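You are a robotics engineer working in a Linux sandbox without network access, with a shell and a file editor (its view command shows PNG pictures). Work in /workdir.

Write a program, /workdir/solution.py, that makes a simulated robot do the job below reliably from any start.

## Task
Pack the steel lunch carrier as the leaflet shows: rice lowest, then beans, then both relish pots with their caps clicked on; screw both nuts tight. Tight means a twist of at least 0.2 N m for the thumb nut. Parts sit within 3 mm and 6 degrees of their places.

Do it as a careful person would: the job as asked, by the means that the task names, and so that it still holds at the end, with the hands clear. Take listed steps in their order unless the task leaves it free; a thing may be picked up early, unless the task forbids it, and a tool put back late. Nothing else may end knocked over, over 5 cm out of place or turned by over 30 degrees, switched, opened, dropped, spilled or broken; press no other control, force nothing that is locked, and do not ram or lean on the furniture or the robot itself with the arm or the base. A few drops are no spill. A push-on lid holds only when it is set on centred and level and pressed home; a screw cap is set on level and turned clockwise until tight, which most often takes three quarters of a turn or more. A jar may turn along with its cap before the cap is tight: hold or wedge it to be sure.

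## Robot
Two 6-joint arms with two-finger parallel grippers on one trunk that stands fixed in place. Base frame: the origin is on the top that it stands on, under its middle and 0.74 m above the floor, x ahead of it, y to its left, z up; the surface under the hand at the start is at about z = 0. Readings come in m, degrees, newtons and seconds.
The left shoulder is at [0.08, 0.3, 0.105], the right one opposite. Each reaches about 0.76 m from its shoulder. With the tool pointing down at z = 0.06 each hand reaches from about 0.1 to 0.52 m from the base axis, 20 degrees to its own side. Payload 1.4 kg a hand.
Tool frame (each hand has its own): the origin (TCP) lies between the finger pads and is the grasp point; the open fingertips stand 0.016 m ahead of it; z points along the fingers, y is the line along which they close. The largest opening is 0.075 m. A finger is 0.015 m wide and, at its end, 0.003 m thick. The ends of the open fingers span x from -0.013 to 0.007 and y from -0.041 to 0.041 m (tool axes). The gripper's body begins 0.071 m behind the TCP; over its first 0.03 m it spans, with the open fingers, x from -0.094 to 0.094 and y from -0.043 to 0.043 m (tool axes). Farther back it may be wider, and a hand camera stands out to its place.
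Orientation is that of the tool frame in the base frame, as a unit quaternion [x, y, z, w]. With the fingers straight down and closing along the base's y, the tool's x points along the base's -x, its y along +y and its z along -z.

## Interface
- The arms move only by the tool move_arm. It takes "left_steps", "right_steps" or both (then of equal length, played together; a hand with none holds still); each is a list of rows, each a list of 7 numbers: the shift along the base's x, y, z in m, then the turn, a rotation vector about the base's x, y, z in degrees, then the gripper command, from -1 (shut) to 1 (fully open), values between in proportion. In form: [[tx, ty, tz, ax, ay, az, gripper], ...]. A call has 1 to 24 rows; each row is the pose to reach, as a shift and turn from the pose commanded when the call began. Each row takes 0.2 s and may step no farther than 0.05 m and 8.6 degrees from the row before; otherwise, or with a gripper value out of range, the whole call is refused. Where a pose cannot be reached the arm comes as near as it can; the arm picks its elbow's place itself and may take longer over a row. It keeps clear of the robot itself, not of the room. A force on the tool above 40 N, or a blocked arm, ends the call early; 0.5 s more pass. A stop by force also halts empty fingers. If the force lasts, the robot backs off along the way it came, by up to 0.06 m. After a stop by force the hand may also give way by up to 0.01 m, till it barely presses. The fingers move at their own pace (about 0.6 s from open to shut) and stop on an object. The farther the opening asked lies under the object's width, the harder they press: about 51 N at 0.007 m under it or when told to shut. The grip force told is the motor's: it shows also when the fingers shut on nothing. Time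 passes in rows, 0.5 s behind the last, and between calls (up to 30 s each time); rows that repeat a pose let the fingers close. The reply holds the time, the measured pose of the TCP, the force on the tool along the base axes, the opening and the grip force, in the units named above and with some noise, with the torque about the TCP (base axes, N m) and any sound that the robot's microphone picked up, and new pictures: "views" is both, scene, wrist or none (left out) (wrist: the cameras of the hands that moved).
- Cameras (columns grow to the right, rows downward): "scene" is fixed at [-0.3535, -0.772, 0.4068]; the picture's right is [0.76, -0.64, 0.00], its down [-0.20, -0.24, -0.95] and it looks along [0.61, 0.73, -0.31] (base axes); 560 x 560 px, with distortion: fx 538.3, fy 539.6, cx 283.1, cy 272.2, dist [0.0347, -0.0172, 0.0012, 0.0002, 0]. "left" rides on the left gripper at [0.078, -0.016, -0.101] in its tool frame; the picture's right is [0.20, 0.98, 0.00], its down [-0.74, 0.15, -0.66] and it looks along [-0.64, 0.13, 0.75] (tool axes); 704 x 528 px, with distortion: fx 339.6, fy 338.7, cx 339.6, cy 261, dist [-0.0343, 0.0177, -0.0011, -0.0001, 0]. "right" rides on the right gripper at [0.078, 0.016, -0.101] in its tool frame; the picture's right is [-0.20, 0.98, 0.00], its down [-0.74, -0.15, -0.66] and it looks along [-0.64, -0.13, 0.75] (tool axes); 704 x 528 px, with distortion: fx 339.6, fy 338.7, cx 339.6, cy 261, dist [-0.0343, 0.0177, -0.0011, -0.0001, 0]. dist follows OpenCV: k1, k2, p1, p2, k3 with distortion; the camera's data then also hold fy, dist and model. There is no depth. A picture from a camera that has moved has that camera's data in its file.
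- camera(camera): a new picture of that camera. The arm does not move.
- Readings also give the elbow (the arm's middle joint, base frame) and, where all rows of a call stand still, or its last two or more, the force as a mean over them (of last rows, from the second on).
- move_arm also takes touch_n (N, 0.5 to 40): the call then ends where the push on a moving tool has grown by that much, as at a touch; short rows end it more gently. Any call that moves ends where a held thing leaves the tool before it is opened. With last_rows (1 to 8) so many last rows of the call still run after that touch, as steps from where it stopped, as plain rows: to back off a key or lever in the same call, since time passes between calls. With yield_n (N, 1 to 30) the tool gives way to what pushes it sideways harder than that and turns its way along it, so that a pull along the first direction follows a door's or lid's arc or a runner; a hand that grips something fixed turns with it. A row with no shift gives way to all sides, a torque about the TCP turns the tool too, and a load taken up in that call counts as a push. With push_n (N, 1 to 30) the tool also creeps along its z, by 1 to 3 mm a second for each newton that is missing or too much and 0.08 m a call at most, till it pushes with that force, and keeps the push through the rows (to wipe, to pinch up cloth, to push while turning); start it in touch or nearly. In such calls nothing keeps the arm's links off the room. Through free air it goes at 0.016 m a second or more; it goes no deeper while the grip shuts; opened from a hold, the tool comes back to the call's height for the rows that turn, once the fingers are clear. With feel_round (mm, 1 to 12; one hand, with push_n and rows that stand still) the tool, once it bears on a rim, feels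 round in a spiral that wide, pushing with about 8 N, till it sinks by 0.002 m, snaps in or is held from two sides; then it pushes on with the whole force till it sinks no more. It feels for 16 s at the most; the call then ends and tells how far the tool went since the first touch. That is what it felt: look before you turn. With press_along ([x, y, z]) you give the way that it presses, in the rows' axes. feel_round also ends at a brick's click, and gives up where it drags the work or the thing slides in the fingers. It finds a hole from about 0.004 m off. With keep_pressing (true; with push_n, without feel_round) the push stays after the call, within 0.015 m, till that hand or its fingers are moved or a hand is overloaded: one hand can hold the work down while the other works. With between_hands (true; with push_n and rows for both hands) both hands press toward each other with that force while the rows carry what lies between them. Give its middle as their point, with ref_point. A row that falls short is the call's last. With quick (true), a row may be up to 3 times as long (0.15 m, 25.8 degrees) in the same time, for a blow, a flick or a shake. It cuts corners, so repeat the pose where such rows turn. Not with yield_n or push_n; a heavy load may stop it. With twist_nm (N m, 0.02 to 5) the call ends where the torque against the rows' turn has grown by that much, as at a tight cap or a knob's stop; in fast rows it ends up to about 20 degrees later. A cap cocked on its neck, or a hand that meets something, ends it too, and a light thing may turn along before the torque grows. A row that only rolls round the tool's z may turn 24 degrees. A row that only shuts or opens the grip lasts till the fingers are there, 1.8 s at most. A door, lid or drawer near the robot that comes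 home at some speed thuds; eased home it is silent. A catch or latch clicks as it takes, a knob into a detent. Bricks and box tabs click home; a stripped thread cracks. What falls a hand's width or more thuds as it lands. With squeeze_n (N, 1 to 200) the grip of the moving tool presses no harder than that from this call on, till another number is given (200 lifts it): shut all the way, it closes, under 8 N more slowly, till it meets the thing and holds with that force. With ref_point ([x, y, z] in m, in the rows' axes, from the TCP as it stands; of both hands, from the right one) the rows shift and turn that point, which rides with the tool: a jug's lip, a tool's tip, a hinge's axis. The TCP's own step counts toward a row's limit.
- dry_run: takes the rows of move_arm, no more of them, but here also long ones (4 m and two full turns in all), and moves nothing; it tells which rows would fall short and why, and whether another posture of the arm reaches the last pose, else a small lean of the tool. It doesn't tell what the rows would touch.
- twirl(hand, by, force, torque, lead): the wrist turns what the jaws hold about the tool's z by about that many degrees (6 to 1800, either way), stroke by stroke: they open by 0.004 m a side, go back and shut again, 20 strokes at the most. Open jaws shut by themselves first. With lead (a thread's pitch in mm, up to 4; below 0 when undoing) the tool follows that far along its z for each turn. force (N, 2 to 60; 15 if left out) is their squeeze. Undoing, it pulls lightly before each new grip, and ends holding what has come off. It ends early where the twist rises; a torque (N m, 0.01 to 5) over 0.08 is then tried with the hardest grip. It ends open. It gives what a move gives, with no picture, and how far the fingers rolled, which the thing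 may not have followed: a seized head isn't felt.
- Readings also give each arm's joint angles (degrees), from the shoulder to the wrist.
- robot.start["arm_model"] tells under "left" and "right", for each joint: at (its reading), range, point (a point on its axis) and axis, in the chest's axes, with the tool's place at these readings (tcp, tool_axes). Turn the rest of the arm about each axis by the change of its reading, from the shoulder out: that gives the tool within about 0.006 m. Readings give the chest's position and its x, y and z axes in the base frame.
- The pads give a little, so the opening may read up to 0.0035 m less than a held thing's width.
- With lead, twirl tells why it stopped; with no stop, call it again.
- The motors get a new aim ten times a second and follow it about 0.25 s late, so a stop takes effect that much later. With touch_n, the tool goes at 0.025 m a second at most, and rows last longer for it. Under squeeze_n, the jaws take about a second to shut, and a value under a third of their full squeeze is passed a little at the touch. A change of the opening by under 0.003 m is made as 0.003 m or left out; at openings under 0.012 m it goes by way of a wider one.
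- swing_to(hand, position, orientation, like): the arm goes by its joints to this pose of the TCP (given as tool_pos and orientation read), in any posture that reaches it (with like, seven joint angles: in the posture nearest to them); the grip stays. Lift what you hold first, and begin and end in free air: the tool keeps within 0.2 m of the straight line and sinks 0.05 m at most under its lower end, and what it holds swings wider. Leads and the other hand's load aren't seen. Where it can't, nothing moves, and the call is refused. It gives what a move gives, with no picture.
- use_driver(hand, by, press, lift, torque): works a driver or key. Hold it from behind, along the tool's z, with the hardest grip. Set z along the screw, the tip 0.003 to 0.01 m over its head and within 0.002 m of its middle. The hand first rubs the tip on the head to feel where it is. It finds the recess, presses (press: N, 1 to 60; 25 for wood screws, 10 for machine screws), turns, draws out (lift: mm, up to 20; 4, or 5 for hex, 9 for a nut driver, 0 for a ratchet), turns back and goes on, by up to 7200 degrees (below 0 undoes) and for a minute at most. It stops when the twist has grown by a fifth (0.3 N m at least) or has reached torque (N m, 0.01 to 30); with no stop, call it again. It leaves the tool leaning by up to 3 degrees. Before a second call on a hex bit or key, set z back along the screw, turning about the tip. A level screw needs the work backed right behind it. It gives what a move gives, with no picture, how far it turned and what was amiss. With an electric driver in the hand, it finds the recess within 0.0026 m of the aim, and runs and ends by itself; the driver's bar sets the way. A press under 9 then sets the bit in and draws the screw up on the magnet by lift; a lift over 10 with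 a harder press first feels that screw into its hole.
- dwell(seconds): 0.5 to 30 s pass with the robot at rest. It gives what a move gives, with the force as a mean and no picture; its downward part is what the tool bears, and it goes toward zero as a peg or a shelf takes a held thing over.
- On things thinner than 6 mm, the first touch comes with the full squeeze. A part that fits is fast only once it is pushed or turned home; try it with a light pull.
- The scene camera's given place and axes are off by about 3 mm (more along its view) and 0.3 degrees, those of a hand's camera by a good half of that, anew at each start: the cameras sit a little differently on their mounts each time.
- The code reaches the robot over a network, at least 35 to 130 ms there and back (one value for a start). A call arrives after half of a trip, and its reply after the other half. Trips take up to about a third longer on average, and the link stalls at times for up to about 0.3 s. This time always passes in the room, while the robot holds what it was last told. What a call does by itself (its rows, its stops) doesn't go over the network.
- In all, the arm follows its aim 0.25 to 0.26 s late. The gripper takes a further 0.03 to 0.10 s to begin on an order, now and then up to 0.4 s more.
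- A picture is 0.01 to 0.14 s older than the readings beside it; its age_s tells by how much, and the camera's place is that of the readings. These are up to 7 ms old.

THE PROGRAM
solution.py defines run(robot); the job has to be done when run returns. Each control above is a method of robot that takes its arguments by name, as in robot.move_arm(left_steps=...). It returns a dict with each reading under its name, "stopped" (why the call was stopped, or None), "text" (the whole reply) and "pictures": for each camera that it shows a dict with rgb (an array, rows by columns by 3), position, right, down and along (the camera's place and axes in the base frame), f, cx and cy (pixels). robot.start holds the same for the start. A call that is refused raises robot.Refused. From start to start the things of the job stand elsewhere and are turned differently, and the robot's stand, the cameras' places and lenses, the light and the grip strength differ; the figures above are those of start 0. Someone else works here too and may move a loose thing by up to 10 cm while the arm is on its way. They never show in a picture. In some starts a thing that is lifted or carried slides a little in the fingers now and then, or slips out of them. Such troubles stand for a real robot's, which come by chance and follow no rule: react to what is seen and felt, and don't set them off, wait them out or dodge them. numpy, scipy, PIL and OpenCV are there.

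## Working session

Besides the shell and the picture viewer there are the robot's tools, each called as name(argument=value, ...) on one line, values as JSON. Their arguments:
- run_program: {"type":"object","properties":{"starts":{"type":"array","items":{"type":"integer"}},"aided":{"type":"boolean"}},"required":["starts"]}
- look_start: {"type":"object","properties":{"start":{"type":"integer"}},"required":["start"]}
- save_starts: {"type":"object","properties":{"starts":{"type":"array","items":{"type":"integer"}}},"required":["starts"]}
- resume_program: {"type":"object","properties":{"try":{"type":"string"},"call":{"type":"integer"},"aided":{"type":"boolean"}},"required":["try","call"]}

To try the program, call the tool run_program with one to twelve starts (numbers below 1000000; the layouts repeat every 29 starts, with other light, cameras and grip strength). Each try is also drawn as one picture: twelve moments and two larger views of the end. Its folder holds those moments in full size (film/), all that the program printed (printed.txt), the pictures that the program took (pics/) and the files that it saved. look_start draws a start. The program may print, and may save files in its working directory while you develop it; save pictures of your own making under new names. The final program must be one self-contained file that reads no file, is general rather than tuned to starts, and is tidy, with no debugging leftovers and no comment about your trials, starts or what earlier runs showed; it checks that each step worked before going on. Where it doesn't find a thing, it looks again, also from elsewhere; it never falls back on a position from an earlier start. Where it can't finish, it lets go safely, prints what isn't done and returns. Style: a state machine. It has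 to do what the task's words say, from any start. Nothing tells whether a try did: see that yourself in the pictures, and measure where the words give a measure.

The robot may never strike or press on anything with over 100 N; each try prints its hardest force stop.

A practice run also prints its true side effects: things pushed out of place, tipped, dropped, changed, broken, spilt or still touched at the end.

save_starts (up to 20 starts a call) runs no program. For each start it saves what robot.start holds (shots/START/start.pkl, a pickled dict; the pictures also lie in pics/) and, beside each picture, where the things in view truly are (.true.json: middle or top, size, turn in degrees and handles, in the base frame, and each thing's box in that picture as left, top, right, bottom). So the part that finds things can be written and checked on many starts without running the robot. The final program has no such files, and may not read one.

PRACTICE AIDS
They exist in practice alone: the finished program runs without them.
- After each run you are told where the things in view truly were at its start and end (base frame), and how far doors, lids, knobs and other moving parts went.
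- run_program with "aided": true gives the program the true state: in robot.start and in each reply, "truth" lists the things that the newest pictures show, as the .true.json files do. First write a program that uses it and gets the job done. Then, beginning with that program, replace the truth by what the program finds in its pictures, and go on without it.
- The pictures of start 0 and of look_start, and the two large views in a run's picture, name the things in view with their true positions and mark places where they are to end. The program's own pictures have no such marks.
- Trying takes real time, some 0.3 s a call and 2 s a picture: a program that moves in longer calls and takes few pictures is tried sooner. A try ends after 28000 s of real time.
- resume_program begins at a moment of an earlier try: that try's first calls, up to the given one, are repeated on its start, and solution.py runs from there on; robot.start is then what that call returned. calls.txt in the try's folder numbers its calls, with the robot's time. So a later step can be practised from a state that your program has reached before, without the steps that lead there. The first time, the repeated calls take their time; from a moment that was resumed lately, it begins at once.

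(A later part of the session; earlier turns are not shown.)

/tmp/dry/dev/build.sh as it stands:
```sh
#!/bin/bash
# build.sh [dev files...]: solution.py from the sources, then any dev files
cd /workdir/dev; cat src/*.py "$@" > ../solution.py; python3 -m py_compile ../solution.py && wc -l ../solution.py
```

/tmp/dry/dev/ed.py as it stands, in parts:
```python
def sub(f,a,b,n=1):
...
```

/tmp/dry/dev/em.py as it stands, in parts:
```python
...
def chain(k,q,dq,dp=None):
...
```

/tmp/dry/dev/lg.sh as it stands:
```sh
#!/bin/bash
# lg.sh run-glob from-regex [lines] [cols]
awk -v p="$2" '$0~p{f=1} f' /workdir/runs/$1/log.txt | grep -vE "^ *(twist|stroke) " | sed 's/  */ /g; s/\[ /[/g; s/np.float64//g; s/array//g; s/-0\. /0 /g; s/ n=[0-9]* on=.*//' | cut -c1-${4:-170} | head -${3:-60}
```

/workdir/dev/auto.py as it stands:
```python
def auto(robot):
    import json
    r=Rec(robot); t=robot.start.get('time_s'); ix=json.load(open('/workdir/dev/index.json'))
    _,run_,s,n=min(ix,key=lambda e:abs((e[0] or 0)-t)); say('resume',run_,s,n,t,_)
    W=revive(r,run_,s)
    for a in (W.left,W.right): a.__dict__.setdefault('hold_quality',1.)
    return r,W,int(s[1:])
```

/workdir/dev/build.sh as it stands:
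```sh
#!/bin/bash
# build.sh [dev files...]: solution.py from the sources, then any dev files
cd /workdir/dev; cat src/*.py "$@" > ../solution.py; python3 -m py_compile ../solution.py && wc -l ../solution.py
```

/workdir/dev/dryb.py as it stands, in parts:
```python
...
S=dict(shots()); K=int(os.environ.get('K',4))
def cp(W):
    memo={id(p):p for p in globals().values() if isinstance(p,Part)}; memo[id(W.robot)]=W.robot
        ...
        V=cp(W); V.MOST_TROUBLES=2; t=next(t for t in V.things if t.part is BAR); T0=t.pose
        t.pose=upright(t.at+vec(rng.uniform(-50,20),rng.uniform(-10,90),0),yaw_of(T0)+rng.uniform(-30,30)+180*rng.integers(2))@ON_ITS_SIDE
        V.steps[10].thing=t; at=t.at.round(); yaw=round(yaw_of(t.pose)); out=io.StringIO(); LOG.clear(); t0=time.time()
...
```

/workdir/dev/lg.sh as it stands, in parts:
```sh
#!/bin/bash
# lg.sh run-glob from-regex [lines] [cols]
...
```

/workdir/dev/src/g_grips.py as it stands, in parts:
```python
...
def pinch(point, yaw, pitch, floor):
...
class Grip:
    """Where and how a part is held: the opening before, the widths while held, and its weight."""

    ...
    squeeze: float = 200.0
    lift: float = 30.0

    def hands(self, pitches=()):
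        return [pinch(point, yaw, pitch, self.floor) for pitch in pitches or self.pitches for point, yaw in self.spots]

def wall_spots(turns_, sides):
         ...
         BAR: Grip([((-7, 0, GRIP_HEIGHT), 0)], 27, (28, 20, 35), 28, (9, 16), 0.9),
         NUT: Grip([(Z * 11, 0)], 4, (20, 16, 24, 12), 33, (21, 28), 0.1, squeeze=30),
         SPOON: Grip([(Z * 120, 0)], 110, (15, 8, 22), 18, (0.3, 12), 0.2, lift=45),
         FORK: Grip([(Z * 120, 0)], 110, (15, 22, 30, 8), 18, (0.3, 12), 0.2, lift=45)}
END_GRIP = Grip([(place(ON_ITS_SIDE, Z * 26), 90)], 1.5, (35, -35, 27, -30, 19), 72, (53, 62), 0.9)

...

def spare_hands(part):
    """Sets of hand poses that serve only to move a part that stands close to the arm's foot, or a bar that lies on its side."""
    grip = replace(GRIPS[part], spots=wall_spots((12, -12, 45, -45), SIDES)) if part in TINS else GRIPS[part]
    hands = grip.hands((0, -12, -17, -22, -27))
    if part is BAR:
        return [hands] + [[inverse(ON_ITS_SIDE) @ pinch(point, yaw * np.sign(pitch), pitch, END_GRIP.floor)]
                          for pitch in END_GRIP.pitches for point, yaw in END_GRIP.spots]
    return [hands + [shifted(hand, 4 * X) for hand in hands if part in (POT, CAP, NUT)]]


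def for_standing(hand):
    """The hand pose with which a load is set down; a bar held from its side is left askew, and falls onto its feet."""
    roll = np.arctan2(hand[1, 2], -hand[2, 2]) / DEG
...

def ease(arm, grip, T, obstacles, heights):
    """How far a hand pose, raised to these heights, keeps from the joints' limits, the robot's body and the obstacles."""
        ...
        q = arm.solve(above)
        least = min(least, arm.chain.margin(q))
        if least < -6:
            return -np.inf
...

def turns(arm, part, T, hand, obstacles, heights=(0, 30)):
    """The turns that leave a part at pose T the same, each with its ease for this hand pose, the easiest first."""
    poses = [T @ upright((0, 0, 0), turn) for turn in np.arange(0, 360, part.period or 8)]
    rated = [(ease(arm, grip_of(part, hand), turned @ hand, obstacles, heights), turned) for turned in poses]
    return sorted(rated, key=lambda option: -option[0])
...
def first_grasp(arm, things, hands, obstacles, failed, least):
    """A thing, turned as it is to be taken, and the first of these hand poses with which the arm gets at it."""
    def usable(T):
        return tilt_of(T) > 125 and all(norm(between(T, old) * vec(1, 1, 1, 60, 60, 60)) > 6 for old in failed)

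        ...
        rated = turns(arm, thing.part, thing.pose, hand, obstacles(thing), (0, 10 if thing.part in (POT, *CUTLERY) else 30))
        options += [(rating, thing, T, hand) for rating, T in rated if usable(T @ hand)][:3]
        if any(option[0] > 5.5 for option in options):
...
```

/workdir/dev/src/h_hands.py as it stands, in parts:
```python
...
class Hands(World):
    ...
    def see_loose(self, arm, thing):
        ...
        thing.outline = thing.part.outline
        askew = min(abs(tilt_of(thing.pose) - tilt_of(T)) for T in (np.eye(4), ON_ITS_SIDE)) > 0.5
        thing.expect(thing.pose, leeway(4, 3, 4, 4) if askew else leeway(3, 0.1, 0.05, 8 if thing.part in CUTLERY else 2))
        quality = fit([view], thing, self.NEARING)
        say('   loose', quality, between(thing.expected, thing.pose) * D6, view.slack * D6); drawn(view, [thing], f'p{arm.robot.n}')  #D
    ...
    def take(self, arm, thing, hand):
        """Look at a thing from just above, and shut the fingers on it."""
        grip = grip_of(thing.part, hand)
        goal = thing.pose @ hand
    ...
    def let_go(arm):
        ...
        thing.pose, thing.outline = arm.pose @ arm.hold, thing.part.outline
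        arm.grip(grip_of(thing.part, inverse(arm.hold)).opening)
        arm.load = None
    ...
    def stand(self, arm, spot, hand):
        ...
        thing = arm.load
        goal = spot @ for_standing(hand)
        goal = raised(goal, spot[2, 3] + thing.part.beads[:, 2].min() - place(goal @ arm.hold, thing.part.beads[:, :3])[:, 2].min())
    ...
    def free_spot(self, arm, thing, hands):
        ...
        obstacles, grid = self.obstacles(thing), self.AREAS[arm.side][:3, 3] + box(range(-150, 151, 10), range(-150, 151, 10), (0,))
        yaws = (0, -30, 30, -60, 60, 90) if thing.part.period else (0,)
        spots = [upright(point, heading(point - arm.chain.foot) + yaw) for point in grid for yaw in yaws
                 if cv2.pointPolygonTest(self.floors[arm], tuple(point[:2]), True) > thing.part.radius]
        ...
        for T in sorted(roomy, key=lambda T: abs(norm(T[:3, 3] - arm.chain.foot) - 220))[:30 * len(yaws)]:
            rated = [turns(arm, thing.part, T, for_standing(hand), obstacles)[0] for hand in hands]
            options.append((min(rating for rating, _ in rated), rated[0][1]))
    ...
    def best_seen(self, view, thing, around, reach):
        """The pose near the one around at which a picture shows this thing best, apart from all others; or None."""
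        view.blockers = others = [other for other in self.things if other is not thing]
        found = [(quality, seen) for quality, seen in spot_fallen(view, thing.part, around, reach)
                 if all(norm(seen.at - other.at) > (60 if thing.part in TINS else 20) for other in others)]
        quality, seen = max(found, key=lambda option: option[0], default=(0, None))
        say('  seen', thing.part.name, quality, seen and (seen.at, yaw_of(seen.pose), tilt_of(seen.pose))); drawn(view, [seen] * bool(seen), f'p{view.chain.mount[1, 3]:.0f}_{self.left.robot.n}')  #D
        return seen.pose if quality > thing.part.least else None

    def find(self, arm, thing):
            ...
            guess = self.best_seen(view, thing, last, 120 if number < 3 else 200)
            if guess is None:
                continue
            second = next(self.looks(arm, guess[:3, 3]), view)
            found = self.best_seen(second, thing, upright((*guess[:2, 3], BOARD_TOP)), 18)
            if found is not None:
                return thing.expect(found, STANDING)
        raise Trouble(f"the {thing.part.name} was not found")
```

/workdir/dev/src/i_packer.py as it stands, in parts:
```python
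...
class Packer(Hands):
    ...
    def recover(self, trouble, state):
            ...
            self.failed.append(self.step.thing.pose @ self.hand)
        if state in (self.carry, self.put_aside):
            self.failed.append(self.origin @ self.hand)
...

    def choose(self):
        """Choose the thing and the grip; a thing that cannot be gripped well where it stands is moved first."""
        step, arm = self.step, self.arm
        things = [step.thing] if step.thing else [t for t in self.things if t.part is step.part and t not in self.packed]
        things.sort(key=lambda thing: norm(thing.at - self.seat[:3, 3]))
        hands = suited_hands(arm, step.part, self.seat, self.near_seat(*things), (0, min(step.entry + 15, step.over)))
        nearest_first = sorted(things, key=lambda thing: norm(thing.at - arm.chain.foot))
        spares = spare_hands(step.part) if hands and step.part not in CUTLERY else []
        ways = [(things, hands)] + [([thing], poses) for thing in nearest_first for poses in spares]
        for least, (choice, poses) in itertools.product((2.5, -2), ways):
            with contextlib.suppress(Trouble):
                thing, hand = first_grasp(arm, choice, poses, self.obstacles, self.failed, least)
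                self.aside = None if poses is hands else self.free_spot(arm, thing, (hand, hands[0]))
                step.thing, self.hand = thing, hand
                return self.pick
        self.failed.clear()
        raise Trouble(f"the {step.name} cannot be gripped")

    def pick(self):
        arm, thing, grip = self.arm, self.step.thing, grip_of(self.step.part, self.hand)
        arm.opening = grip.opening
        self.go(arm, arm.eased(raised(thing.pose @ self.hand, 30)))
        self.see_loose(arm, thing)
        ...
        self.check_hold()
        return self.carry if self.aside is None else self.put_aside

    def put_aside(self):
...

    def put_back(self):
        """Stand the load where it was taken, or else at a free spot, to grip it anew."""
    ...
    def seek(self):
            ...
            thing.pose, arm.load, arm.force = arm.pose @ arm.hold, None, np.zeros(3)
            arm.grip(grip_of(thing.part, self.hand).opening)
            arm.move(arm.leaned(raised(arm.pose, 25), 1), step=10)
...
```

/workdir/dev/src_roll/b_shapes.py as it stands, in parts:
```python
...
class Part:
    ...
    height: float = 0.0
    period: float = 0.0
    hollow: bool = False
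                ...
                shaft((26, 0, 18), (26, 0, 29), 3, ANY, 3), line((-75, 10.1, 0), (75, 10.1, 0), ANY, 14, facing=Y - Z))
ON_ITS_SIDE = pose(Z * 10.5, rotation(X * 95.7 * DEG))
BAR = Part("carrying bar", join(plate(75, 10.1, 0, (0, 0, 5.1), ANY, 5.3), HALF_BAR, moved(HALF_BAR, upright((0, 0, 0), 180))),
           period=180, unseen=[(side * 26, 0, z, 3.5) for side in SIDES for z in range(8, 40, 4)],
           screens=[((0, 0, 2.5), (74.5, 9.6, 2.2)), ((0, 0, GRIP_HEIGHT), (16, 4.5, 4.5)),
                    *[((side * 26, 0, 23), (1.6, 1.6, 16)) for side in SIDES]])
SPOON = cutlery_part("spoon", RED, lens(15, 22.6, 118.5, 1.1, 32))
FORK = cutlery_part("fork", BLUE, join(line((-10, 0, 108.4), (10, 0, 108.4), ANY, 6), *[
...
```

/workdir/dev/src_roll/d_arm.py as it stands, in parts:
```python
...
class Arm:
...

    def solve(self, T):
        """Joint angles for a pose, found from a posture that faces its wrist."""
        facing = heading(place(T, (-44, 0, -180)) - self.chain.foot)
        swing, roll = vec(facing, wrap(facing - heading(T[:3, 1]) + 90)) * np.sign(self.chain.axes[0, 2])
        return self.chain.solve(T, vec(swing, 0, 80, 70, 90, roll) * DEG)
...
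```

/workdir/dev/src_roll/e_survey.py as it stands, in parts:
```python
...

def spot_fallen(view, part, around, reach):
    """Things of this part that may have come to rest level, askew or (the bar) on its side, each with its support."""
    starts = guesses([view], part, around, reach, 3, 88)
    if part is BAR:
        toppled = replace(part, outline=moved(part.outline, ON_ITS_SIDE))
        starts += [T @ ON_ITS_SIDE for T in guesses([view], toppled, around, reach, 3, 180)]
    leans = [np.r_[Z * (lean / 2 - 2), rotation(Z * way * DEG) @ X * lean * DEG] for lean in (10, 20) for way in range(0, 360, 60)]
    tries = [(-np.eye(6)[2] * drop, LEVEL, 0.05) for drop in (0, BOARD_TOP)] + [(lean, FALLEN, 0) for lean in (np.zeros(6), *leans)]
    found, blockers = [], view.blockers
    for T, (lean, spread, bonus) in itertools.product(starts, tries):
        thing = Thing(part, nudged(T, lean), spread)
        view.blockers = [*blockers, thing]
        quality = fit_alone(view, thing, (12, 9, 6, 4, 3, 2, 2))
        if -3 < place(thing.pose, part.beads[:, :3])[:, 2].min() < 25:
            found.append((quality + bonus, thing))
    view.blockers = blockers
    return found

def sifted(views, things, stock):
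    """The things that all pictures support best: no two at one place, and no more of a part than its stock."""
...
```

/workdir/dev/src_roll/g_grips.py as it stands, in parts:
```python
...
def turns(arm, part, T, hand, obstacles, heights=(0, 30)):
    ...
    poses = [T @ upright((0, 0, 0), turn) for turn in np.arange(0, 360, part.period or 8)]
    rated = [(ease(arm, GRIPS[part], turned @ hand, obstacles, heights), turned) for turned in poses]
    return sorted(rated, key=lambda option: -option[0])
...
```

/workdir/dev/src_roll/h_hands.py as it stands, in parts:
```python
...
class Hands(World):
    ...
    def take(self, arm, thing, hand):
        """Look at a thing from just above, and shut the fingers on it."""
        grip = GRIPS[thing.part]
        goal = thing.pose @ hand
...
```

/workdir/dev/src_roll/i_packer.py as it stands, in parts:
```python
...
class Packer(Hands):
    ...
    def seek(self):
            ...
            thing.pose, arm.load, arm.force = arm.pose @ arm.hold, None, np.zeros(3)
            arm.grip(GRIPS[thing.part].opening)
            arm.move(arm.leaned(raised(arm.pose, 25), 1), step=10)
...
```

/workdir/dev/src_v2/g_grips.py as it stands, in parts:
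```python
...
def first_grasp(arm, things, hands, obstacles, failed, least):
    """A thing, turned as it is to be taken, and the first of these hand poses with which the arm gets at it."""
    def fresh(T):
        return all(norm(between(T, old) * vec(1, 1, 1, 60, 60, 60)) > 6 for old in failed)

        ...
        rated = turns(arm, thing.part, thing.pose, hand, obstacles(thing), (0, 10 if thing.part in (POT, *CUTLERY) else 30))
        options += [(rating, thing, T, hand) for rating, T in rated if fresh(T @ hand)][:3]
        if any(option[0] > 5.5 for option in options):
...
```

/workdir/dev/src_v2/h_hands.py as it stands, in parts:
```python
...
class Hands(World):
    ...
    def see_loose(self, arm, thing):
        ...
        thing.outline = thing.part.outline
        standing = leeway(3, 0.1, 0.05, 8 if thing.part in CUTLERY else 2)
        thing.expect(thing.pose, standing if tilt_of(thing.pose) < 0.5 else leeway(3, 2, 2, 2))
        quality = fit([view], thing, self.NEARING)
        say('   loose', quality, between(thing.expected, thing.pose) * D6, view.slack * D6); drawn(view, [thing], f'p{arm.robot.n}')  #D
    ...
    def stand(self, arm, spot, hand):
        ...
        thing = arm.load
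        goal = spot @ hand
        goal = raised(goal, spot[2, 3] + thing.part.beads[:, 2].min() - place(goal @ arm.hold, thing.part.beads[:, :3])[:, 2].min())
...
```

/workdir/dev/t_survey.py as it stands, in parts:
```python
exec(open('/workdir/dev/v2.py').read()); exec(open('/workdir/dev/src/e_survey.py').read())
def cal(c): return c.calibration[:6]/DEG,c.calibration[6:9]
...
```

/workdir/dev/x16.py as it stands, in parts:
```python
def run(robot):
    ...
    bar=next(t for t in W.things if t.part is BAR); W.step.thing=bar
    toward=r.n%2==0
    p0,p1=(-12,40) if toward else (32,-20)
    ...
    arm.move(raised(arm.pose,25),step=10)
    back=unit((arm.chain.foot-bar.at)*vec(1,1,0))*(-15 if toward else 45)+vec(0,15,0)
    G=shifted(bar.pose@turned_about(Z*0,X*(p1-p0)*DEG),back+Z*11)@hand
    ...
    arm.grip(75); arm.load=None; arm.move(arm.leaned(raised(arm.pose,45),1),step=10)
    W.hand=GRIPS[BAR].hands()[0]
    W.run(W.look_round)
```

View /tmp/m.png

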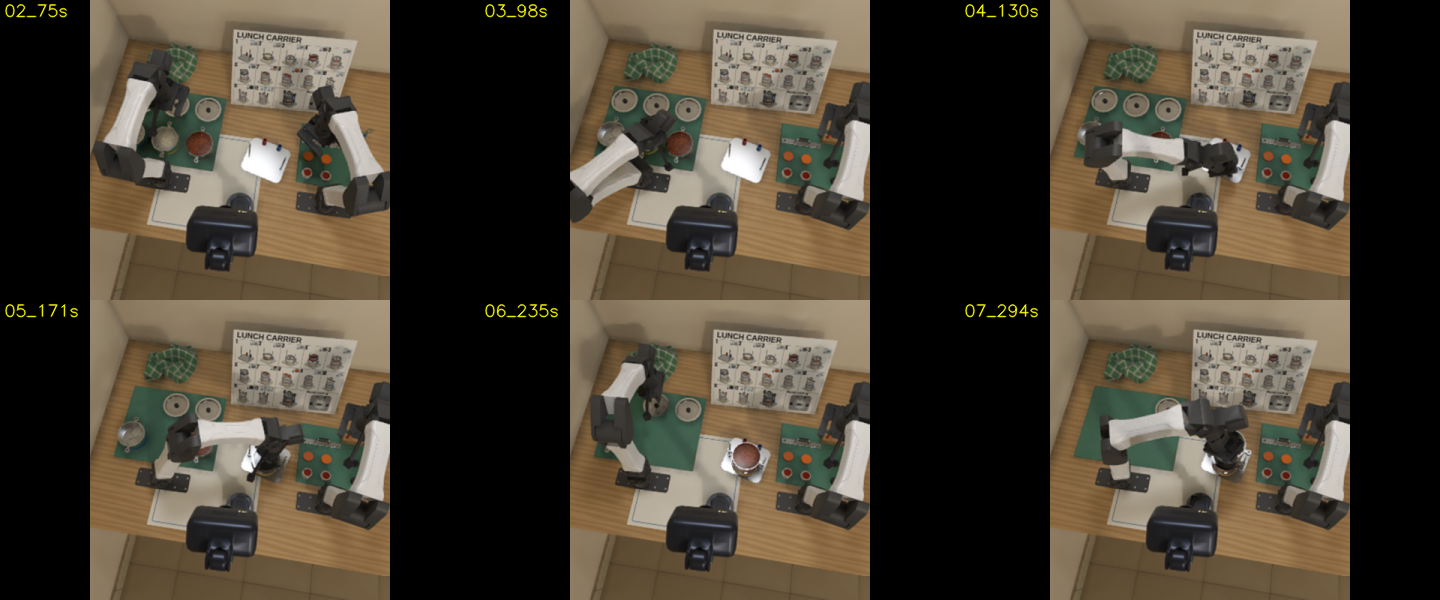

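```bash
cd /workdir/dev && python3 - <<'E'
from ed import sub
import re
sub('b_','''ON_ITS_SIDE = pose(Z * 10.5, rotation(X * 95.7 * DEG))
''','')
sub('b_','''SPOON = cutlery_part(''','''ON_ITS_SIDE = pose(Z * 10.5, rotation(X * 95.7 * DEG))
ALMOST_UP = pose(Z * 4, rotation(X * 25 * DEG)) @ inverse(ON_ITS_SIDE)
TOPPLED_BAR = Part("toppled bar", moved(BAR.outline, ON_ITS_SIDE), period=360, screens=[((0, -2.5, 10), (74.5, 1.5, 9))])
SPOON = cutlery_part(''')
s=open('src/e_survey.py').read()
a=s.index('def spot_fallen'); b=s.index('def sifted')
s=s[:a]+'''def spot_fallen(view, part, around, reach):
    """Things of this part that have come to rest level, on a board or beside it, or askew, each with its support."""
    leans = [np.r_[Z * (lean / 2 - 2), rotation(Z * way * DEG) @ X * lean * DEG] for lean in (10, 20) for way in range(0, 360, 60)]
    tries = [(-np.eye(6)[2] * drop, LEVEL, 0.05) for drop in (0, BOARD_TOP)] + [(lean, FALLEN, 0) for lean in (np.zeros(6), *leans)]
    found, blockers = [], view.blockers
    for T, (lean, spread, bonus) in itertools.product(guesses([view], part, around, reach, 3, part.period / 2), tries):
        thing = Thing(part, nudged(T, lean), spread)
        view.blockers = [*blockers, thing]
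        quality = fit_alone(view, thing, (12, 9, 6, 4, 3, 2, 2))
        if -3 < place(thing.pose, part.beads[:, :3])[:, 2].min() < 25:
            found.append((quality + bonus, thing))
    view.blockers = blockers
    return found


'''+s[b:]
open('src/e_survey.py','w').write(s)
s=open('src/g_grips.py').read()
a=s.index('END_GRIP = '); b=s.index('def ease')
s=s[:a]+'''

def spare_hands(part):
    """Hand poses that serve only to move a part that stands close to the arm's foot, or lies the wrong way round."""
    grip = replace(GRIPS[part], spots=wall_spots((12, -12, 45, -45), SIDES)) if part in TINS else GRIPS[part]
    if part is TOPPLED_BAR:
        return [pinch(point, side * yaw, pitch, grip.floor) for pitch in (0, 12, 24, -12) for point, yaw in grip.spots for side in SIDES]
    hands = grip.hands((0, -12, -17, -22, -27))
    return hands + [shifted(hand, 4 * X) for hand in hands if part in (POT, CAP, NUT)]


'''+s[b:]
open('src/g_grips.py','w').write(s)
sub('g_','''         NUT: Grip(''','''         TOPPLED_BAR: Grip([((0, -26, 8), 90)], 1.5, (35, 27, 19), 72, (53, 62), 0.9, reach=345),
         NUT: Grip(''')
sub('g_','''    """Where and how a part is held: the opening before, the widths while held, and its weight."""''','''    """Where and how a part is held: the opening before, the widths while held, its weight, and how far out the wrist may go."""''')
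sub('g_','''    lift: float = 30.0
''','''    lift: float = 30.0
    reach: float = np.inf
''')
sub('g_','''        least = min(least, arm.chain.margin(q))
''','''        least = min(least, arm.chain.margin(q), grip.reach - norm(arm.wrist_offset(above)[:2]))
''')
sub('d_','''    def solve(self, T):
        """Joint angles for a pose, found from a posture that faces its wrist."""
        facing = heading(place(T, (-44, 0, -180)) - self.chain.foot)
''','''    def wrist_offset(self, T):
        return place(T, (-44, 0, -180)) - self.chain.foot

    def solve(self, T):
        """Joint angles for a pose, found from a posture that faces its wrist."""
        facing = heading(self.wrist_offset(T))
''')
sub('g_','ease(arm, grip_of(part, hand), turned @ hand','ease(arm, GRIPS[part], turned @ hand')
sub('g_','''    def usable(T):
        return tilt_of(T) > 125 and all(''','''    def fresh(T):
        return all(''')
sub('g_','if usable(T @ hand)]','if fresh(T @ hand)]')
sub('h_','grip = grip_of(thing.part, hand)','grip = GRIPS[thing.part]')
sub('h_','grip_of(thing.part, inverse(arm.hold)).opening','GRIPS[thing.part].opening')
sub('i_','grip_of(thing.part, self.hand).opening','GRIPS[thing.part].opening')
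sub('i_','arm, thing, grip = self.arm, self.step.thing, grip_of(self.step.part, self.hand)','arm, thing, grip = self.arm, self.step.thing, GRIPS[self.step.thing.part]')
sub('h_','spot @ for_standing(hand)','spot @ hand')
sub('h_','T, for_standing(hand), obstacles','T, hand, obstacles')
sub('h_','''        yaws = (0, -30, 30, -60, 60, 90) if thing.part.period else (0,)
''','''        yaws = range(0, thing.part.period or 1, 30)
''')
sub('a_' if 0 else 'b_','    period: float = 0.0','    period: int = 0')
sub('h_','''        askew = min(abs(tilt_of(thing.pose) - tilt_of(T)) for T in (np.eye(4), ON_ITS_SIDE)) > 0.5
        thing.expect(thing.pose, leeway(4, 3, 4, 4) if askew else leeway(3, 0.1, 0.05, 8 if thing.part in CUTLERY else 2))
''','''        standing = leeway(3, 0.1, 0.05, 8 if thing.part in CUTLERY else 2)
        thing.expect(thing.pose, standing if tilt_of(thing.pose) < 0.5 else leeway(4, 3, 4, 4))
''')
sub('h_','''        """The pose near the one around at which a picture shows this thing best, apart from all others; or None."""
        view.blockers = others = [other for other in self.things if other is not thing]
        found = [(quality, seen) for quality, seen in spot_fallen(view, thing.part, around, reach)
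''','''        """What a picture shows best of this thing near the pose around, apart from all others; or None."""
        view.blockers = others = [other for other in self.things if other is not thing]
        parts = BARS if thing.part in BARS else [thing.part]
        found = [(quality, seen) for part in parts for quality, seen in spot_fallen(view, part, around, reach)
''')
sub('h_','return seen.pose if quality > thing.part.least else None','return seen if quality > thing.part.least else None')
sub('h_','''            if guess is None:
                continue
            second = next(self.looks(arm, guess[:3, 3]), view)
            found = self.best_seen(second, thing, upright((*guess[:2, 3], BOARD_TOP)), 18)
            if found is not None:
                return thing.expect(found, STANDING)
''','''            found = guess and self.best_seen(next(self.looks(arm, guess.at), view), thing, upright((*guess.at[:2], BOARD_TOP)), 18)
            if found:
                thing.part, thing.outline = found.part, found.outline
                return thing.expect(found.pose, STANDING)
''')
sub('b_','''SPOON = cutlery_part(''','''BARS = (BAR, TOPPLED_BAR)
SPOON = cutlery_part(''')
s=open('src/i_packer.py').read()
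a=s.index('    def choose(self)'); b=s.index('    def pick(self)')
s=s[:a]+'''    def choose(self):
        """Choose the thing and the grip; a thing that cannot be gripped well where it stands is moved first."""
        step, arm = self.step, self.arm
        things = [step.thing] if step.thing else [t for t in self.things if t.part is step.part and t not in self.packed]
        things.sort(key=lambda thing: norm(thing.at - self.seat[:3, 3]))
        part = things[0].part
        if part is TOPPLED_BAR:
            hands = GRIPS[part].hands()
        else:
            hands = suited_hands(arm, part, self.seat, self.near_seat(*things), (0, min(step.entry + 15, step.over)))
        nearest_first = sorted(things, key=lambda thing: norm(thing.at - arm.chain.foot))
        ways = [(things, hands)] + [([thing], spare_hands(part)) for thing in nearest_first if hands and part not in CUTLERY]
        for least, (choice, poses) in itertools.product((2.5, -2), ways):
            with contextlib.suppress(Trouble):
                thing, hand = first_grasp(arm, choice, poses, self.obstacles, self.failed, least)
                self.aside = None if poses is hands else self.free_spot(arm, thing, (hand, hands[0]))
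                step.thing, self.hand = thing, hand
                return self.pick
        self.failed.clear()
        raise Trouble(f"the {step.name} cannot be gripped")

'''+s[b:]
open('src/i_packer.py','w').write(s)
sub('i_','''        return self.carry if self.aside is None else self.put_aside
''','''        if self.aside is not None:
            return self.put_aside
        return self.right_bar if thing.part is TOPPLED_BAR else self.carry
''')
sub('i_','''    def put_back(self):''','''    def right_bar(self):
        """Set a toppled bar down so nearly upright that it falls onto its foot, and see where it is then."""
        hand = ALMOST_UP @ self.hand
        self.stand(self.arm, self.free_spot(self.arm, self.arm.load, [hand]), hand)
        return self.look_round

    def put_back(self):''')
sub('i_','if state in (self.carry, self.put_aside):','if state in (self.carry, self.put_aside, self.right_bar):')
s=open('dryb.py').read()
s=s.replace("180*rng.integers(2))@ON_ITS_SIDE","180*rng.integers(2)); t.part=TOPPLED_BAR; t.outline=t.part.outline")
s=s.replace("rng.uniform(-50,20),rng.uniform(-10,90)","rng.uniform(-40,30),rng.uniform(-10,60)")
s=s.replace("def cp(W):","def fnd(s,arm,t): t.part=BAR; t.outline=BAR.outline\nP.find=fnd\ndef cp(W):")
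open('dryb.py','w').write(s)
E
(timeout 500 python3 dryb.py 1 5 9 3 > /tmp/b1.txt 2>&1 &  timeout 500 python3 dryb.py 2 6 7 8 > /tmp/b2.txt 2>&1; wait); cut -c1-250 /tmp/b1.txt /tmp/b2.txt
```

```text
1 [ 273. -238.] 62 [8.9, 8.6, 8.8] [(25, 8.5, 280.0, -320.0), (279, 8.7, 260.0, -260.0)] [] {} 18s
1 [ 282. -253.] 107 [9.0, 8.6, 8.8] [(25, 8.5, 280.0, -320.0), (279, 8.7, 260.0, -260.0)] [] {} 14s
1 [ 266. -244.] -112 [7.7, 8.8] [(249, 7.2, 250.0, -220.0)] [] {} 9s
1 [ 259. -258.] -75 [7.2, 8.6, 8.8] [(34, 7.3, 270.0, -230.0), (279, 8.7, 260.0, -260.0)] [] {} 14s
5 [ 242. -273.] -60 [8.9, 7.6, 8.0] [(257, 7.6, 260.0, -270.0), (252, 8.0, 260.0, -270.0)] [] {} 17s
5 [ 256. -246.] 118 [9.0, 7.7, 8.0] [(36, 7.2, 280.0, -330.0), (252, 8.0, 260.0, -270.0)] [] {} 14s
5 [ 302. -217.] 84 [8.9, 7.7, 8.0] [(36, 7.2, 280.0, -330.0), (252, 8.0, 260.0, -270.0)] [] {} 16s
5 [ 287. -272.] -87 [9.0, 8.6, 8.0] [(254, 8.6, 260.0, -270.0), (252, 8.0, 260.0, -270.0)] [] {} 19s
9 [ 302. -274.] 86 [9.0, 7.2, 6.6] [(128, 7.2, 270.0, -310.0), (126, 8.0, 270.0, -280.0)] [] {} 15s
9 [ 243. -276.] -70 [8.9, 7.6, 6.6] [(272, 7.6, 260.0, -280.0), (126, 8.0, 270.0, -280.0)] [] {} 17s
9 [ 307. -221.] 79 [8.9, 7.2, 6.6] [(128, 7.2, 270.0, -310.0), (126, 8.0, 270.0, -280.0)] [] {} 15s
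9 [ 259. -224.] 77 [8.9, 7.2, 6.6] [(128, 7.2, 270.0, -310.0), (126, 8.0, 270.0, -280.0)] [] {} 16s
3 [ 265. -232.] -114 [5.9, 1.6, 8.7] [(9, 8.8, 280.0, -290.0), (3, 8.7, 280.0, -300.0)] [] {} 9s
3 [ 290. -253.] -86 [6.2, 8.8] [(95, 8.7, 260.0, -220.0)] [] {} 8s
3 [ 305. -216.] -104 [8.4, 1.6, 8.7] [(9, 8.8, 280.0, -290.0), (3, 8.7, 280.0, -300.0)] [] {} 9s
3 [ 302. -263.] 59 [3.1, 8.6, 1.6] [(2, 8.6, 280.0, -300.0), (9, 8.8, 280.0, -290.0)] [] {} 16s
2 [ 252. -257.] -81 [9.0, 8.6, 8.8] [(37, 8.6, 270.0, -240.0), (116, 7.8, 270.0, -270.0)] [] {} 13s
2 [ 259. -246.] 100 [9.0, 8.6, 8.8] [(9, 8.6, 280.0, -310.0), (116, 7.8, 270.0, -270.0)] [] {} 11s
2 [ 278. -232.] 118 [9.0, 8.6, 8.8] [(9, 8.6, 280.0, -310.0), (116, 7.8, 270.0, -270.0)] [] {} 11s
2 [ 276. -263.] 81 [8.9, 8.6, 8.8] [(9, 8.6, 280.0, -310.0), (116, 7.8, 270.0, -270.0)] [] {} 14s
6 [ 271. -256.] 64 [8.9, 8.6, 9.0] [(44, 7.0, 280.0, -280.0), (1, 8.8, 280.0, -300.0)] [] {} 9s
6 [ 307. -303.] -64 [4.7, 9.0] [(1, 8.8, 280.0, -300.0)] [] {} 5s
6 [ 306. -249.] -120 [8.8, 8.6, 9.0] [(44, 8.6, 280.0, -280.0), (1, 8.8, 280.0, -300.0)] [] {} 9s
6 [ 307. -274.] -85 [8.0, 9.0] [(1, 8.8, 280.0, -300.0)] [] {} 5s
7 [ 350. -220.] 88 [8.9, 8.6, 6.2] [(59, 7.8, 280.0, -330.0), (11, 8.7, 280.0, -310.0)] [] {} 14s
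7 [ 312. -258.] -93 [8.9, 8.8] [(47, 8.7, 270.0, -240.0)] [] {} 9s
7 [ 328. -237.] 120 [8.9, 8.6, 6.2] [(59, 7.8, 280.0, -330.0), (11, 8.7, 280.0, -310.0)] [] {} 12s
7 [ 336. -207.] 73 [8.8, 8.6, 6.2] [(59, 7.8, 280.0, -330.0), (11, 8.7, 280.0, -310.0)] [] {} 14s
8 [ 274. -269.] 89 [9.0, 7.6, 8.8] [(25, 7.6, 280.0, -320.0), (228, 7.9, 260.0, -250.0)] [] {} 17s
8 [ 265. -263.] -108 [8.9, 8.8] [(271, 8.5, 250.0, -230.0)] [np.float64(6.0)] {} 19s
8 [ 304. -246.] -105 [8.9, 8.8] [(261, 8.5, 260.0, -260.0)] [] {} 9s
8 [ 290. -231.] 115 [9.0, 7.6, 8.8] [(25, 7.6, 280.0, -320.0), (228, 7.9, 260.0, -250.0)] [] {} 15s
```

```bash
cd /workdir/dev && python3 - <<'E'
s=open('x16.py').read()
s=s.replace("toward=r.n%2==0","toward=r.n in (329,325); old=GRIPS[BAR]; GRIPS[BAR]=GRIPS[TOPPLED_BAR]")
s=s.replace("    W.hand=GRIPS","    GRIPS[BAR]=old; W.hand=GRIPS")
s=s.replace("(-15 if toward else 45)","(-15 if toward else 15)")
open('x16.py','w').write(s)
E
./build.sh rec.py auto.py x16.py
```

```text
2164 ../solution.py
```

resume_program(try="049_start119", call=316, aided=true)

```text
start 119: the program ran to its end; ended at 799 s after 92 calls; force stops 0; side effects: none; picture: runs/059_start119/film.png
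truly, at the start (base frame, m): lunch carrier frame middle [0.196, -0.071, 0.084], turned -105.0 degrees; rice tin middle [0.205, 0.314, 0.031], turned 0.0 degrees; dished tin lid middle [0.363, 0.444, 0.015], turned 180.0 degrees; bean tin middle [0.205, 0.184, 0.031], turned 0.0 degrees; dished tin lid middle [0.363, 0.314, 0.015], turned 180.0 degrees; relish tin middle [0.205, 0.444, 0.031], turned 0.0 degrees; dished tin lid middle [0.363, 0.184, 0.015], turned 180.0 degrees; relish pot middle [0.163, -0.226, 0.02], turned 179.0 degrees; relish pot middle [0.162, -0.294, 0.02], turned 179.0 degrees; carrying bar middle [0.292, -0.273, 0.032], turned -91.0 degrees; red lunch spoon middle [0.321, -0.363, 0.078], turned -91.0 degrees; blue lunch fork middle [0.321, -0.413, 0.077], turned -91.0 degrees; relish pot cap middle [0.231, -0.227, 0.013], turned 179.0 degrees; thumb nut middle [0.161, -0.401, 0.016], turned 179.0 degrees; relish pot cap middle [0.23, -0.295, 0.013], turned 179.0 degrees; thumb nut middle [0.229, -0.402, 0.016], turned 179.0 degrees
truly, at the end (base frame, m): lunch carrier frame middle [0.196, -0.071, 0.084], turned -105.0 degrees; rice tin middle [0.182, -0.067, 0.029], turned -104.0 degrees; dished tin lid middle [0.183, -0.067, 0.048], turned 124.0 degrees; bean tin middle [0.181, -0.067, 0.077], turned -105.0 degrees; dished tin lid middle [0.181, -0.067, 0.096], turned 132.0 degrees; relish tin middle [0.182, -0.066, 0.125], turned -105.0 degrees; dished tin lid middle [0.182, -0.067, 0.144], turned 130.0 degrees; carrying bar middle [0.181, -0.067, 0.174], turned -105.0 degrees; red lunch spoon middle [0.321, -0.363, 0.078], turned -91.0 degrees; blue lunch fork middle [0.321, -0.413, 0.077], turned -91.0 degrees; thumb nut middle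 [0.161, -0.401, 0.016], turned 179.0 degrees; large green board middle [0.275, 0.314, 0.004], turned -90.0 degrees; small green board middle [0.247, -0.317, 0.019], turned -91.0 degrees; green checked napkin middle [0.552, 0.398, 0.02], its own corners [[0.562, 0.414, 0.001], [0.458, 0.465, 0.001], [0.479, 0.312, 0.001], [0.632, 0.33, 0.011]], 27% lying open; lunch carrier leaflet middle [0.514, -0.105, 0.133], turned -88.0 degrees
carrying bar: the toppled bar is not where it was
```

resume_program(try="049_start123", call=325, aided=true)

```text
start 123: the program ran to its end; ended at 1207 s after 135 calls; force stops 0; side effects: none; picture: runs/060_start123/film.png
truly, at the start (base frame, m): lunch carrier frame middle [0.261, -0.083, 0.084], turned -95.0 degrees; rice tin middle [0.255, 0.314, 0.031], turned 0.0 degrees; dished tin lid middle [0.413, 0.444, 0.015], turned 180.0 degrees; bean tin middle [0.255, 0.184, 0.031], turned 0.0 degrees; dished tin lid middle [0.413, 0.314, 0.015], turned 180.0 degrees; relish tin middle [0.255, 0.444, 0.031], turned 0.0 degrees; dished tin lid middle [0.413, 0.184, 0.015], turned 180.0 degrees; relish pot middle [0.21, -0.221, 0.02], turned 180.0 degrees; relish pot middle [0.21, -0.289, 0.02], turned 180.0 degrees; carrying bar middle [0.34, -0.266, 0.032], turned -90.0 degrees; red lunch spoon middle [0.37, -0.356, 0.078], turned -90.0 degrees; blue lunch fork middle [0.37, -0.406, 0.077], turned -90.0 degrees; relish pot cap middle [0.278, -0.221, 0.013], turned 180.0 degrees; thumb nut middle [0.21, -0.396, 0.016], turned 180.0 degrees; relish pot cap middle [0.278, -0.289, 0.013], turned 180.0 degrees; thumb nut middle [0.278, -0.396, 0.016], turned 180.0 degrees
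truly, at the end (base frame, m): lunch carrier frame middle [0.261, -0.083, 0.084], turned -95.0 degrees; rice tin middle [0.247, -0.082, 0.029], turned -95.0 degrees; dished tin lid middle [0.247, -0.083, 0.144], turned 86.0 degrees; bean tin middle [0.248, -0.082, 0.077], turned -95.0 degrees; dished tin lid middle [0.248, -0.081, 0.096], turned 141.0 degrees; relish tin middle [0.247, -0.081, 0.125], turned -95.0 degrees; dished tin lid middle [0.248, -0.083, 0.048], turned 173.0 degrees; carrying bar middle [0.357, -0.255, 0.016], turned -90.0 degrees; red lunch spoon middle [0.37, -0.356, 0.078], turned -90.0 degrees; blue lunch fork middle [0.37, -0.406, 0.077], turned -90.0 degrees; thumb nut middle [0.21, -0.396, 0.016], turned -180.0 degrees; thumb nut middle [0.278, -0.396, 0.016], turned -180.0 degrees; lunch carrier leaflet middle [0.556, -0.106, 0.133], turned -88.0 degrees; large green board middle [0.325, 0.314, 0.004], turned -90.0 degrees; small green board middle [0.295, -0.311, 0.019], turned -90.0 degrees; green checked napkin middle [0.602, 0.398, 0.02], its own corners [[0.612, 0.414, 0.001], [0.508, 0.465, 0.001], [0.529, 0.312, 0.001], [0.682, 0.33, 0.011]], 27% lying open
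carrying bar: the toppled bar is not where it was
carrying bar: the toppled bar is not where it was
carrying bar: the toppled bar is not where it was
carrying bar: the toppled bar is not where it was
carrying bar: the toppled bar is not where it was
carrying bar: the toppled bar is not where it was
carrying bar: the toppled bar is not where it was
carrying bar: the toppled bar is not where it was
carrying bar: the toppled bar is not where it was
carrying bar: the toppled bar is not where it was
carrying bar: the toppled bar is not where it was
carrying bar: the carrying bar cannot be gripped
carrying bar: the carrying bar cannot be gripped
carrying bar: the carrying bar cannot be gripped
carrying bar: the carrying bar cannot be gripped
carrying bar: the carrying bar cannot be gripped
carrying bar: the carrying bar cannot be gripped
carrying bar: the carrying bar cannot be gripped
carrying bar: the carrying bar cannot be gripped
carrying bar: the carrying bar cannot be gripped
carrying bar: the carrying bar cannot be gripped
```

```bash
cd /workdir/dev && ./lg.sh 059_start119 'topple' 48 170; echo; ./lg.sh 060_start123 'topple' 44 170; python3 mont.py /tmp/m.png 3 0.4 $(ls -tr ../runs/060_start123/p*.jpg | head -6 | tail -5) $(ls -tr ../runs/059_start119/p*.jpg | head -7 | tail -4)
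```

```text
topple False 6.03
 loose 0.87 [-1.18 -0.24 0 0 0. 0.02] [0.29 0.06 0.05 0.04 -0.2 0.01]
 shut 56.8 50.8 [0.51 -0.58 0.24 -0.09 -0.34 -0.33]
> look_round 329
 seen carrying bar 0.71 (([279.13, -259.71, 9.84]), (91.33746692634442), (4.705220977736025))
 seen carrying bar 0.76 (([286.16, -267.8 , 13.34]), (86.82666229859528), (24.978928216547963))
> start_over 335
> choose 335
 grasp toppled bar 8.92 [286.16 -267.8 13.34] pitch 0.0 yaw -3.17
 spot 1727 25 8.57 [280. -280. 8.]
> pick 335
 loose 0.23 [-2.08 3.48 -1.9 1.89 -0.13 -1.36] [0.29 -0.49 0.47 -0.17 -0.15 -0.02]
TROUBLE the toppled bar is not where it was 338
> seek 338
> look_round 338
 seen toppled bar 0.72 (([279.6 , -258.64, 8. ]), (89.42033267162613), (0.0001223728989421877))
 seen toppled bar 0.73 (([279.64, -258.53, 8. ]), (89.32284715908058), (0.00032066674328187235))
> start_over 344
> choose 344
 grasp toppled bar 8.95 [279.64 -258.53 8. ] pitch 0.0 yaw -0.68
 spot 1727 25 8.57 [280. -280. 8.]
> pick 344
 loose 0.75 [-0.1 -0.15 0 0. 0. 0.12] [0.02 0.04 0.53 -0.03 -0.09 0 ]
 shut 56.4 50.8 [0.19 -0.04 -0.25 -0.01 -0.06 0.09]
 load [0.84, 0.7] 2 [-0.11 0.17 -0.2 -0.01 -0.45 -0.02] 56.4
> put_aside 352
> choose 358
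 grasp toppled bar 8.62 [280.41 -282.01 8. ] pitch 35.0 yaw -54.65
> pick 358
 loose 0.68 [-0.52 0.89 0 0. 0 -0.05] [0.13 -0.22 0.8 -0.27 -0.11 0. ]
 nb thumb nut 0.62 0.89
 shut 56.4 50.6 [0.37 0.03 -0.69 -0.3 0.26 0.01]
 load [0.75, 0.69] 2 [-0.15 -0.19 0.33 0.37 0.04 0.16] 56.4
> right_bar 368
 spot 1727 20 8.78 [280. -280. 8.]
> look_round 375
 seen toppled bar 0.99 (([281.02, -279.07, 8. ]), (5.4567494516057105), (0.001022787688725735))
 seen toppled bar 0.92 (([281.09, -278.48, 7.99]), (5.6128180368604825), (0.0006976997282701637))
> start_over 381
> choose 381
 suited [(5.5, 28), (5.5, 20), (5.5, 35)]
 # 382 dry_run {'every row is in reach': ''}
 grasp carrying bar 8.64 [281.09 -278.48 7.99] pitch 28.0 yaw 5.61
> pick 382
 loose 0.87 [-1.78 -0.11 0 0 0 -0.25] [0.44 0.03 0.2 0.02 0.08 0.01]
 shut 13.2 50.9 [0.18 0.06 -0.1 -0.22 -0.14 -0.22]
 load [0.88, 0.82] 4 [0.24 -0.7 -0.1 -0.66 0.14 -0.01] 13.2
> carry 390

topple False 8.97
 loose 0.89 [-1.15 -0.08 0 0 0 -0.05] [0.29 0.02 0.19 0.05 -0.07 0.01]
 shut 56.7 56.6 [-0.15 -1.02 -0.12 0.02 0.15 -0.21]
> look_round 339
 seen carrying bar 0.6 (([306.39, -246.95, 8. ]), (90.28717267481183), (1.1643920115677384e-05))
 seen carrying bar 0.75 (([305.79, -251.28, 16.92]), (86.03241913147455), (26.005537321969648))
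> start_over 345
> choose 345
 grasp toppled bar 8.93 [305.79 -251.28 16.92] pitch 0.0 yaw -3.97
 spot 1349 16 8.57 [260. -210. 8.]
> pick 345
 loose 0.12 [-0.8 0.99 0.09 1.44 -1.91 -1.3 ] [0.11 -0.14 -0.02 -0.05 0.01 0. ]
TROUBLE the toppled bar is not where it was 348
> seek 348
> look_round 348
 seen toppled bar 0.8 (([417.53, -227.89, 15.9 ]), (92.82411679364073), (51.25618530747155))
 seen toppled bar 0.73 (([429.53, -228.82, 4.85]), (93.51060731707854), (31.102675034102592))
> start_over 354
> choose 354
 grasp toppled bar 8.97 [429.53 -228.82 4.85] pitch 0.0 yaw 3.51
 spot 1349 16 8.57 [260. -210. 8.]
> pick 354
 loose 0.23 [0.8 0.44 -0.59 1.36 -2. 0.66] [-0.11 -0.06 0.15 -0.04 0.02 -0.01]
TROUBLE the toppled bar is not where it was 357
> seek 357
> look_round 357
 seen toppled bar 0.74 (([389.85, -215.52, 11.75]), (-87.88277969378173), (12.119844493660015))
 seen toppled bar 0.43 (([391.75, -209.53, 12.52]), (-92.12060485274718), (20.150498735345238))
 seen toppled bar 0.82 (([388.06, -279.79, 15.99]), (-92.68825290325833), (14.800734873496708))
 seen toppled bar 0.57 (([383.09, -264.88, 12.99]), (93.33723181500643), (30.33387630443307))
> start_over 369
> choose 369
 grasp toppled bar 7.97 [383.09 -264.88 12.99] pitch 0.0 yaw 3.34
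 spot 1349 16 8.57 [260. -210. 8.]
> pick 369
 loose 0.15 [0.24 -1.37 -0.07 1.88 4. -2.62] [-0.03 0.19 0.02 0.01 -0.06 0.03]
TROUBLE the toppled bar is not where it was 372
> seek 372
> look_round 372
 seen toppled bar 0.65 (([505.56, -304.85, 16.49]), (1.6131863699978861), (13.057814684988436))
 seen toppled bar 0.45 (([523.54, -312.05, 16.15]), (161.2919340669755), (12.043054954853359))
 seen toppled bar 0.7 (([309.48, -241.21, 21.17]), (91.00181309844379), (17.004456861758474))
 seen toppled bar 0.73 (([315.8 , -246.77, 6.34]), (87.79083375017449), (26.611021490859667))
> start_over 384
```

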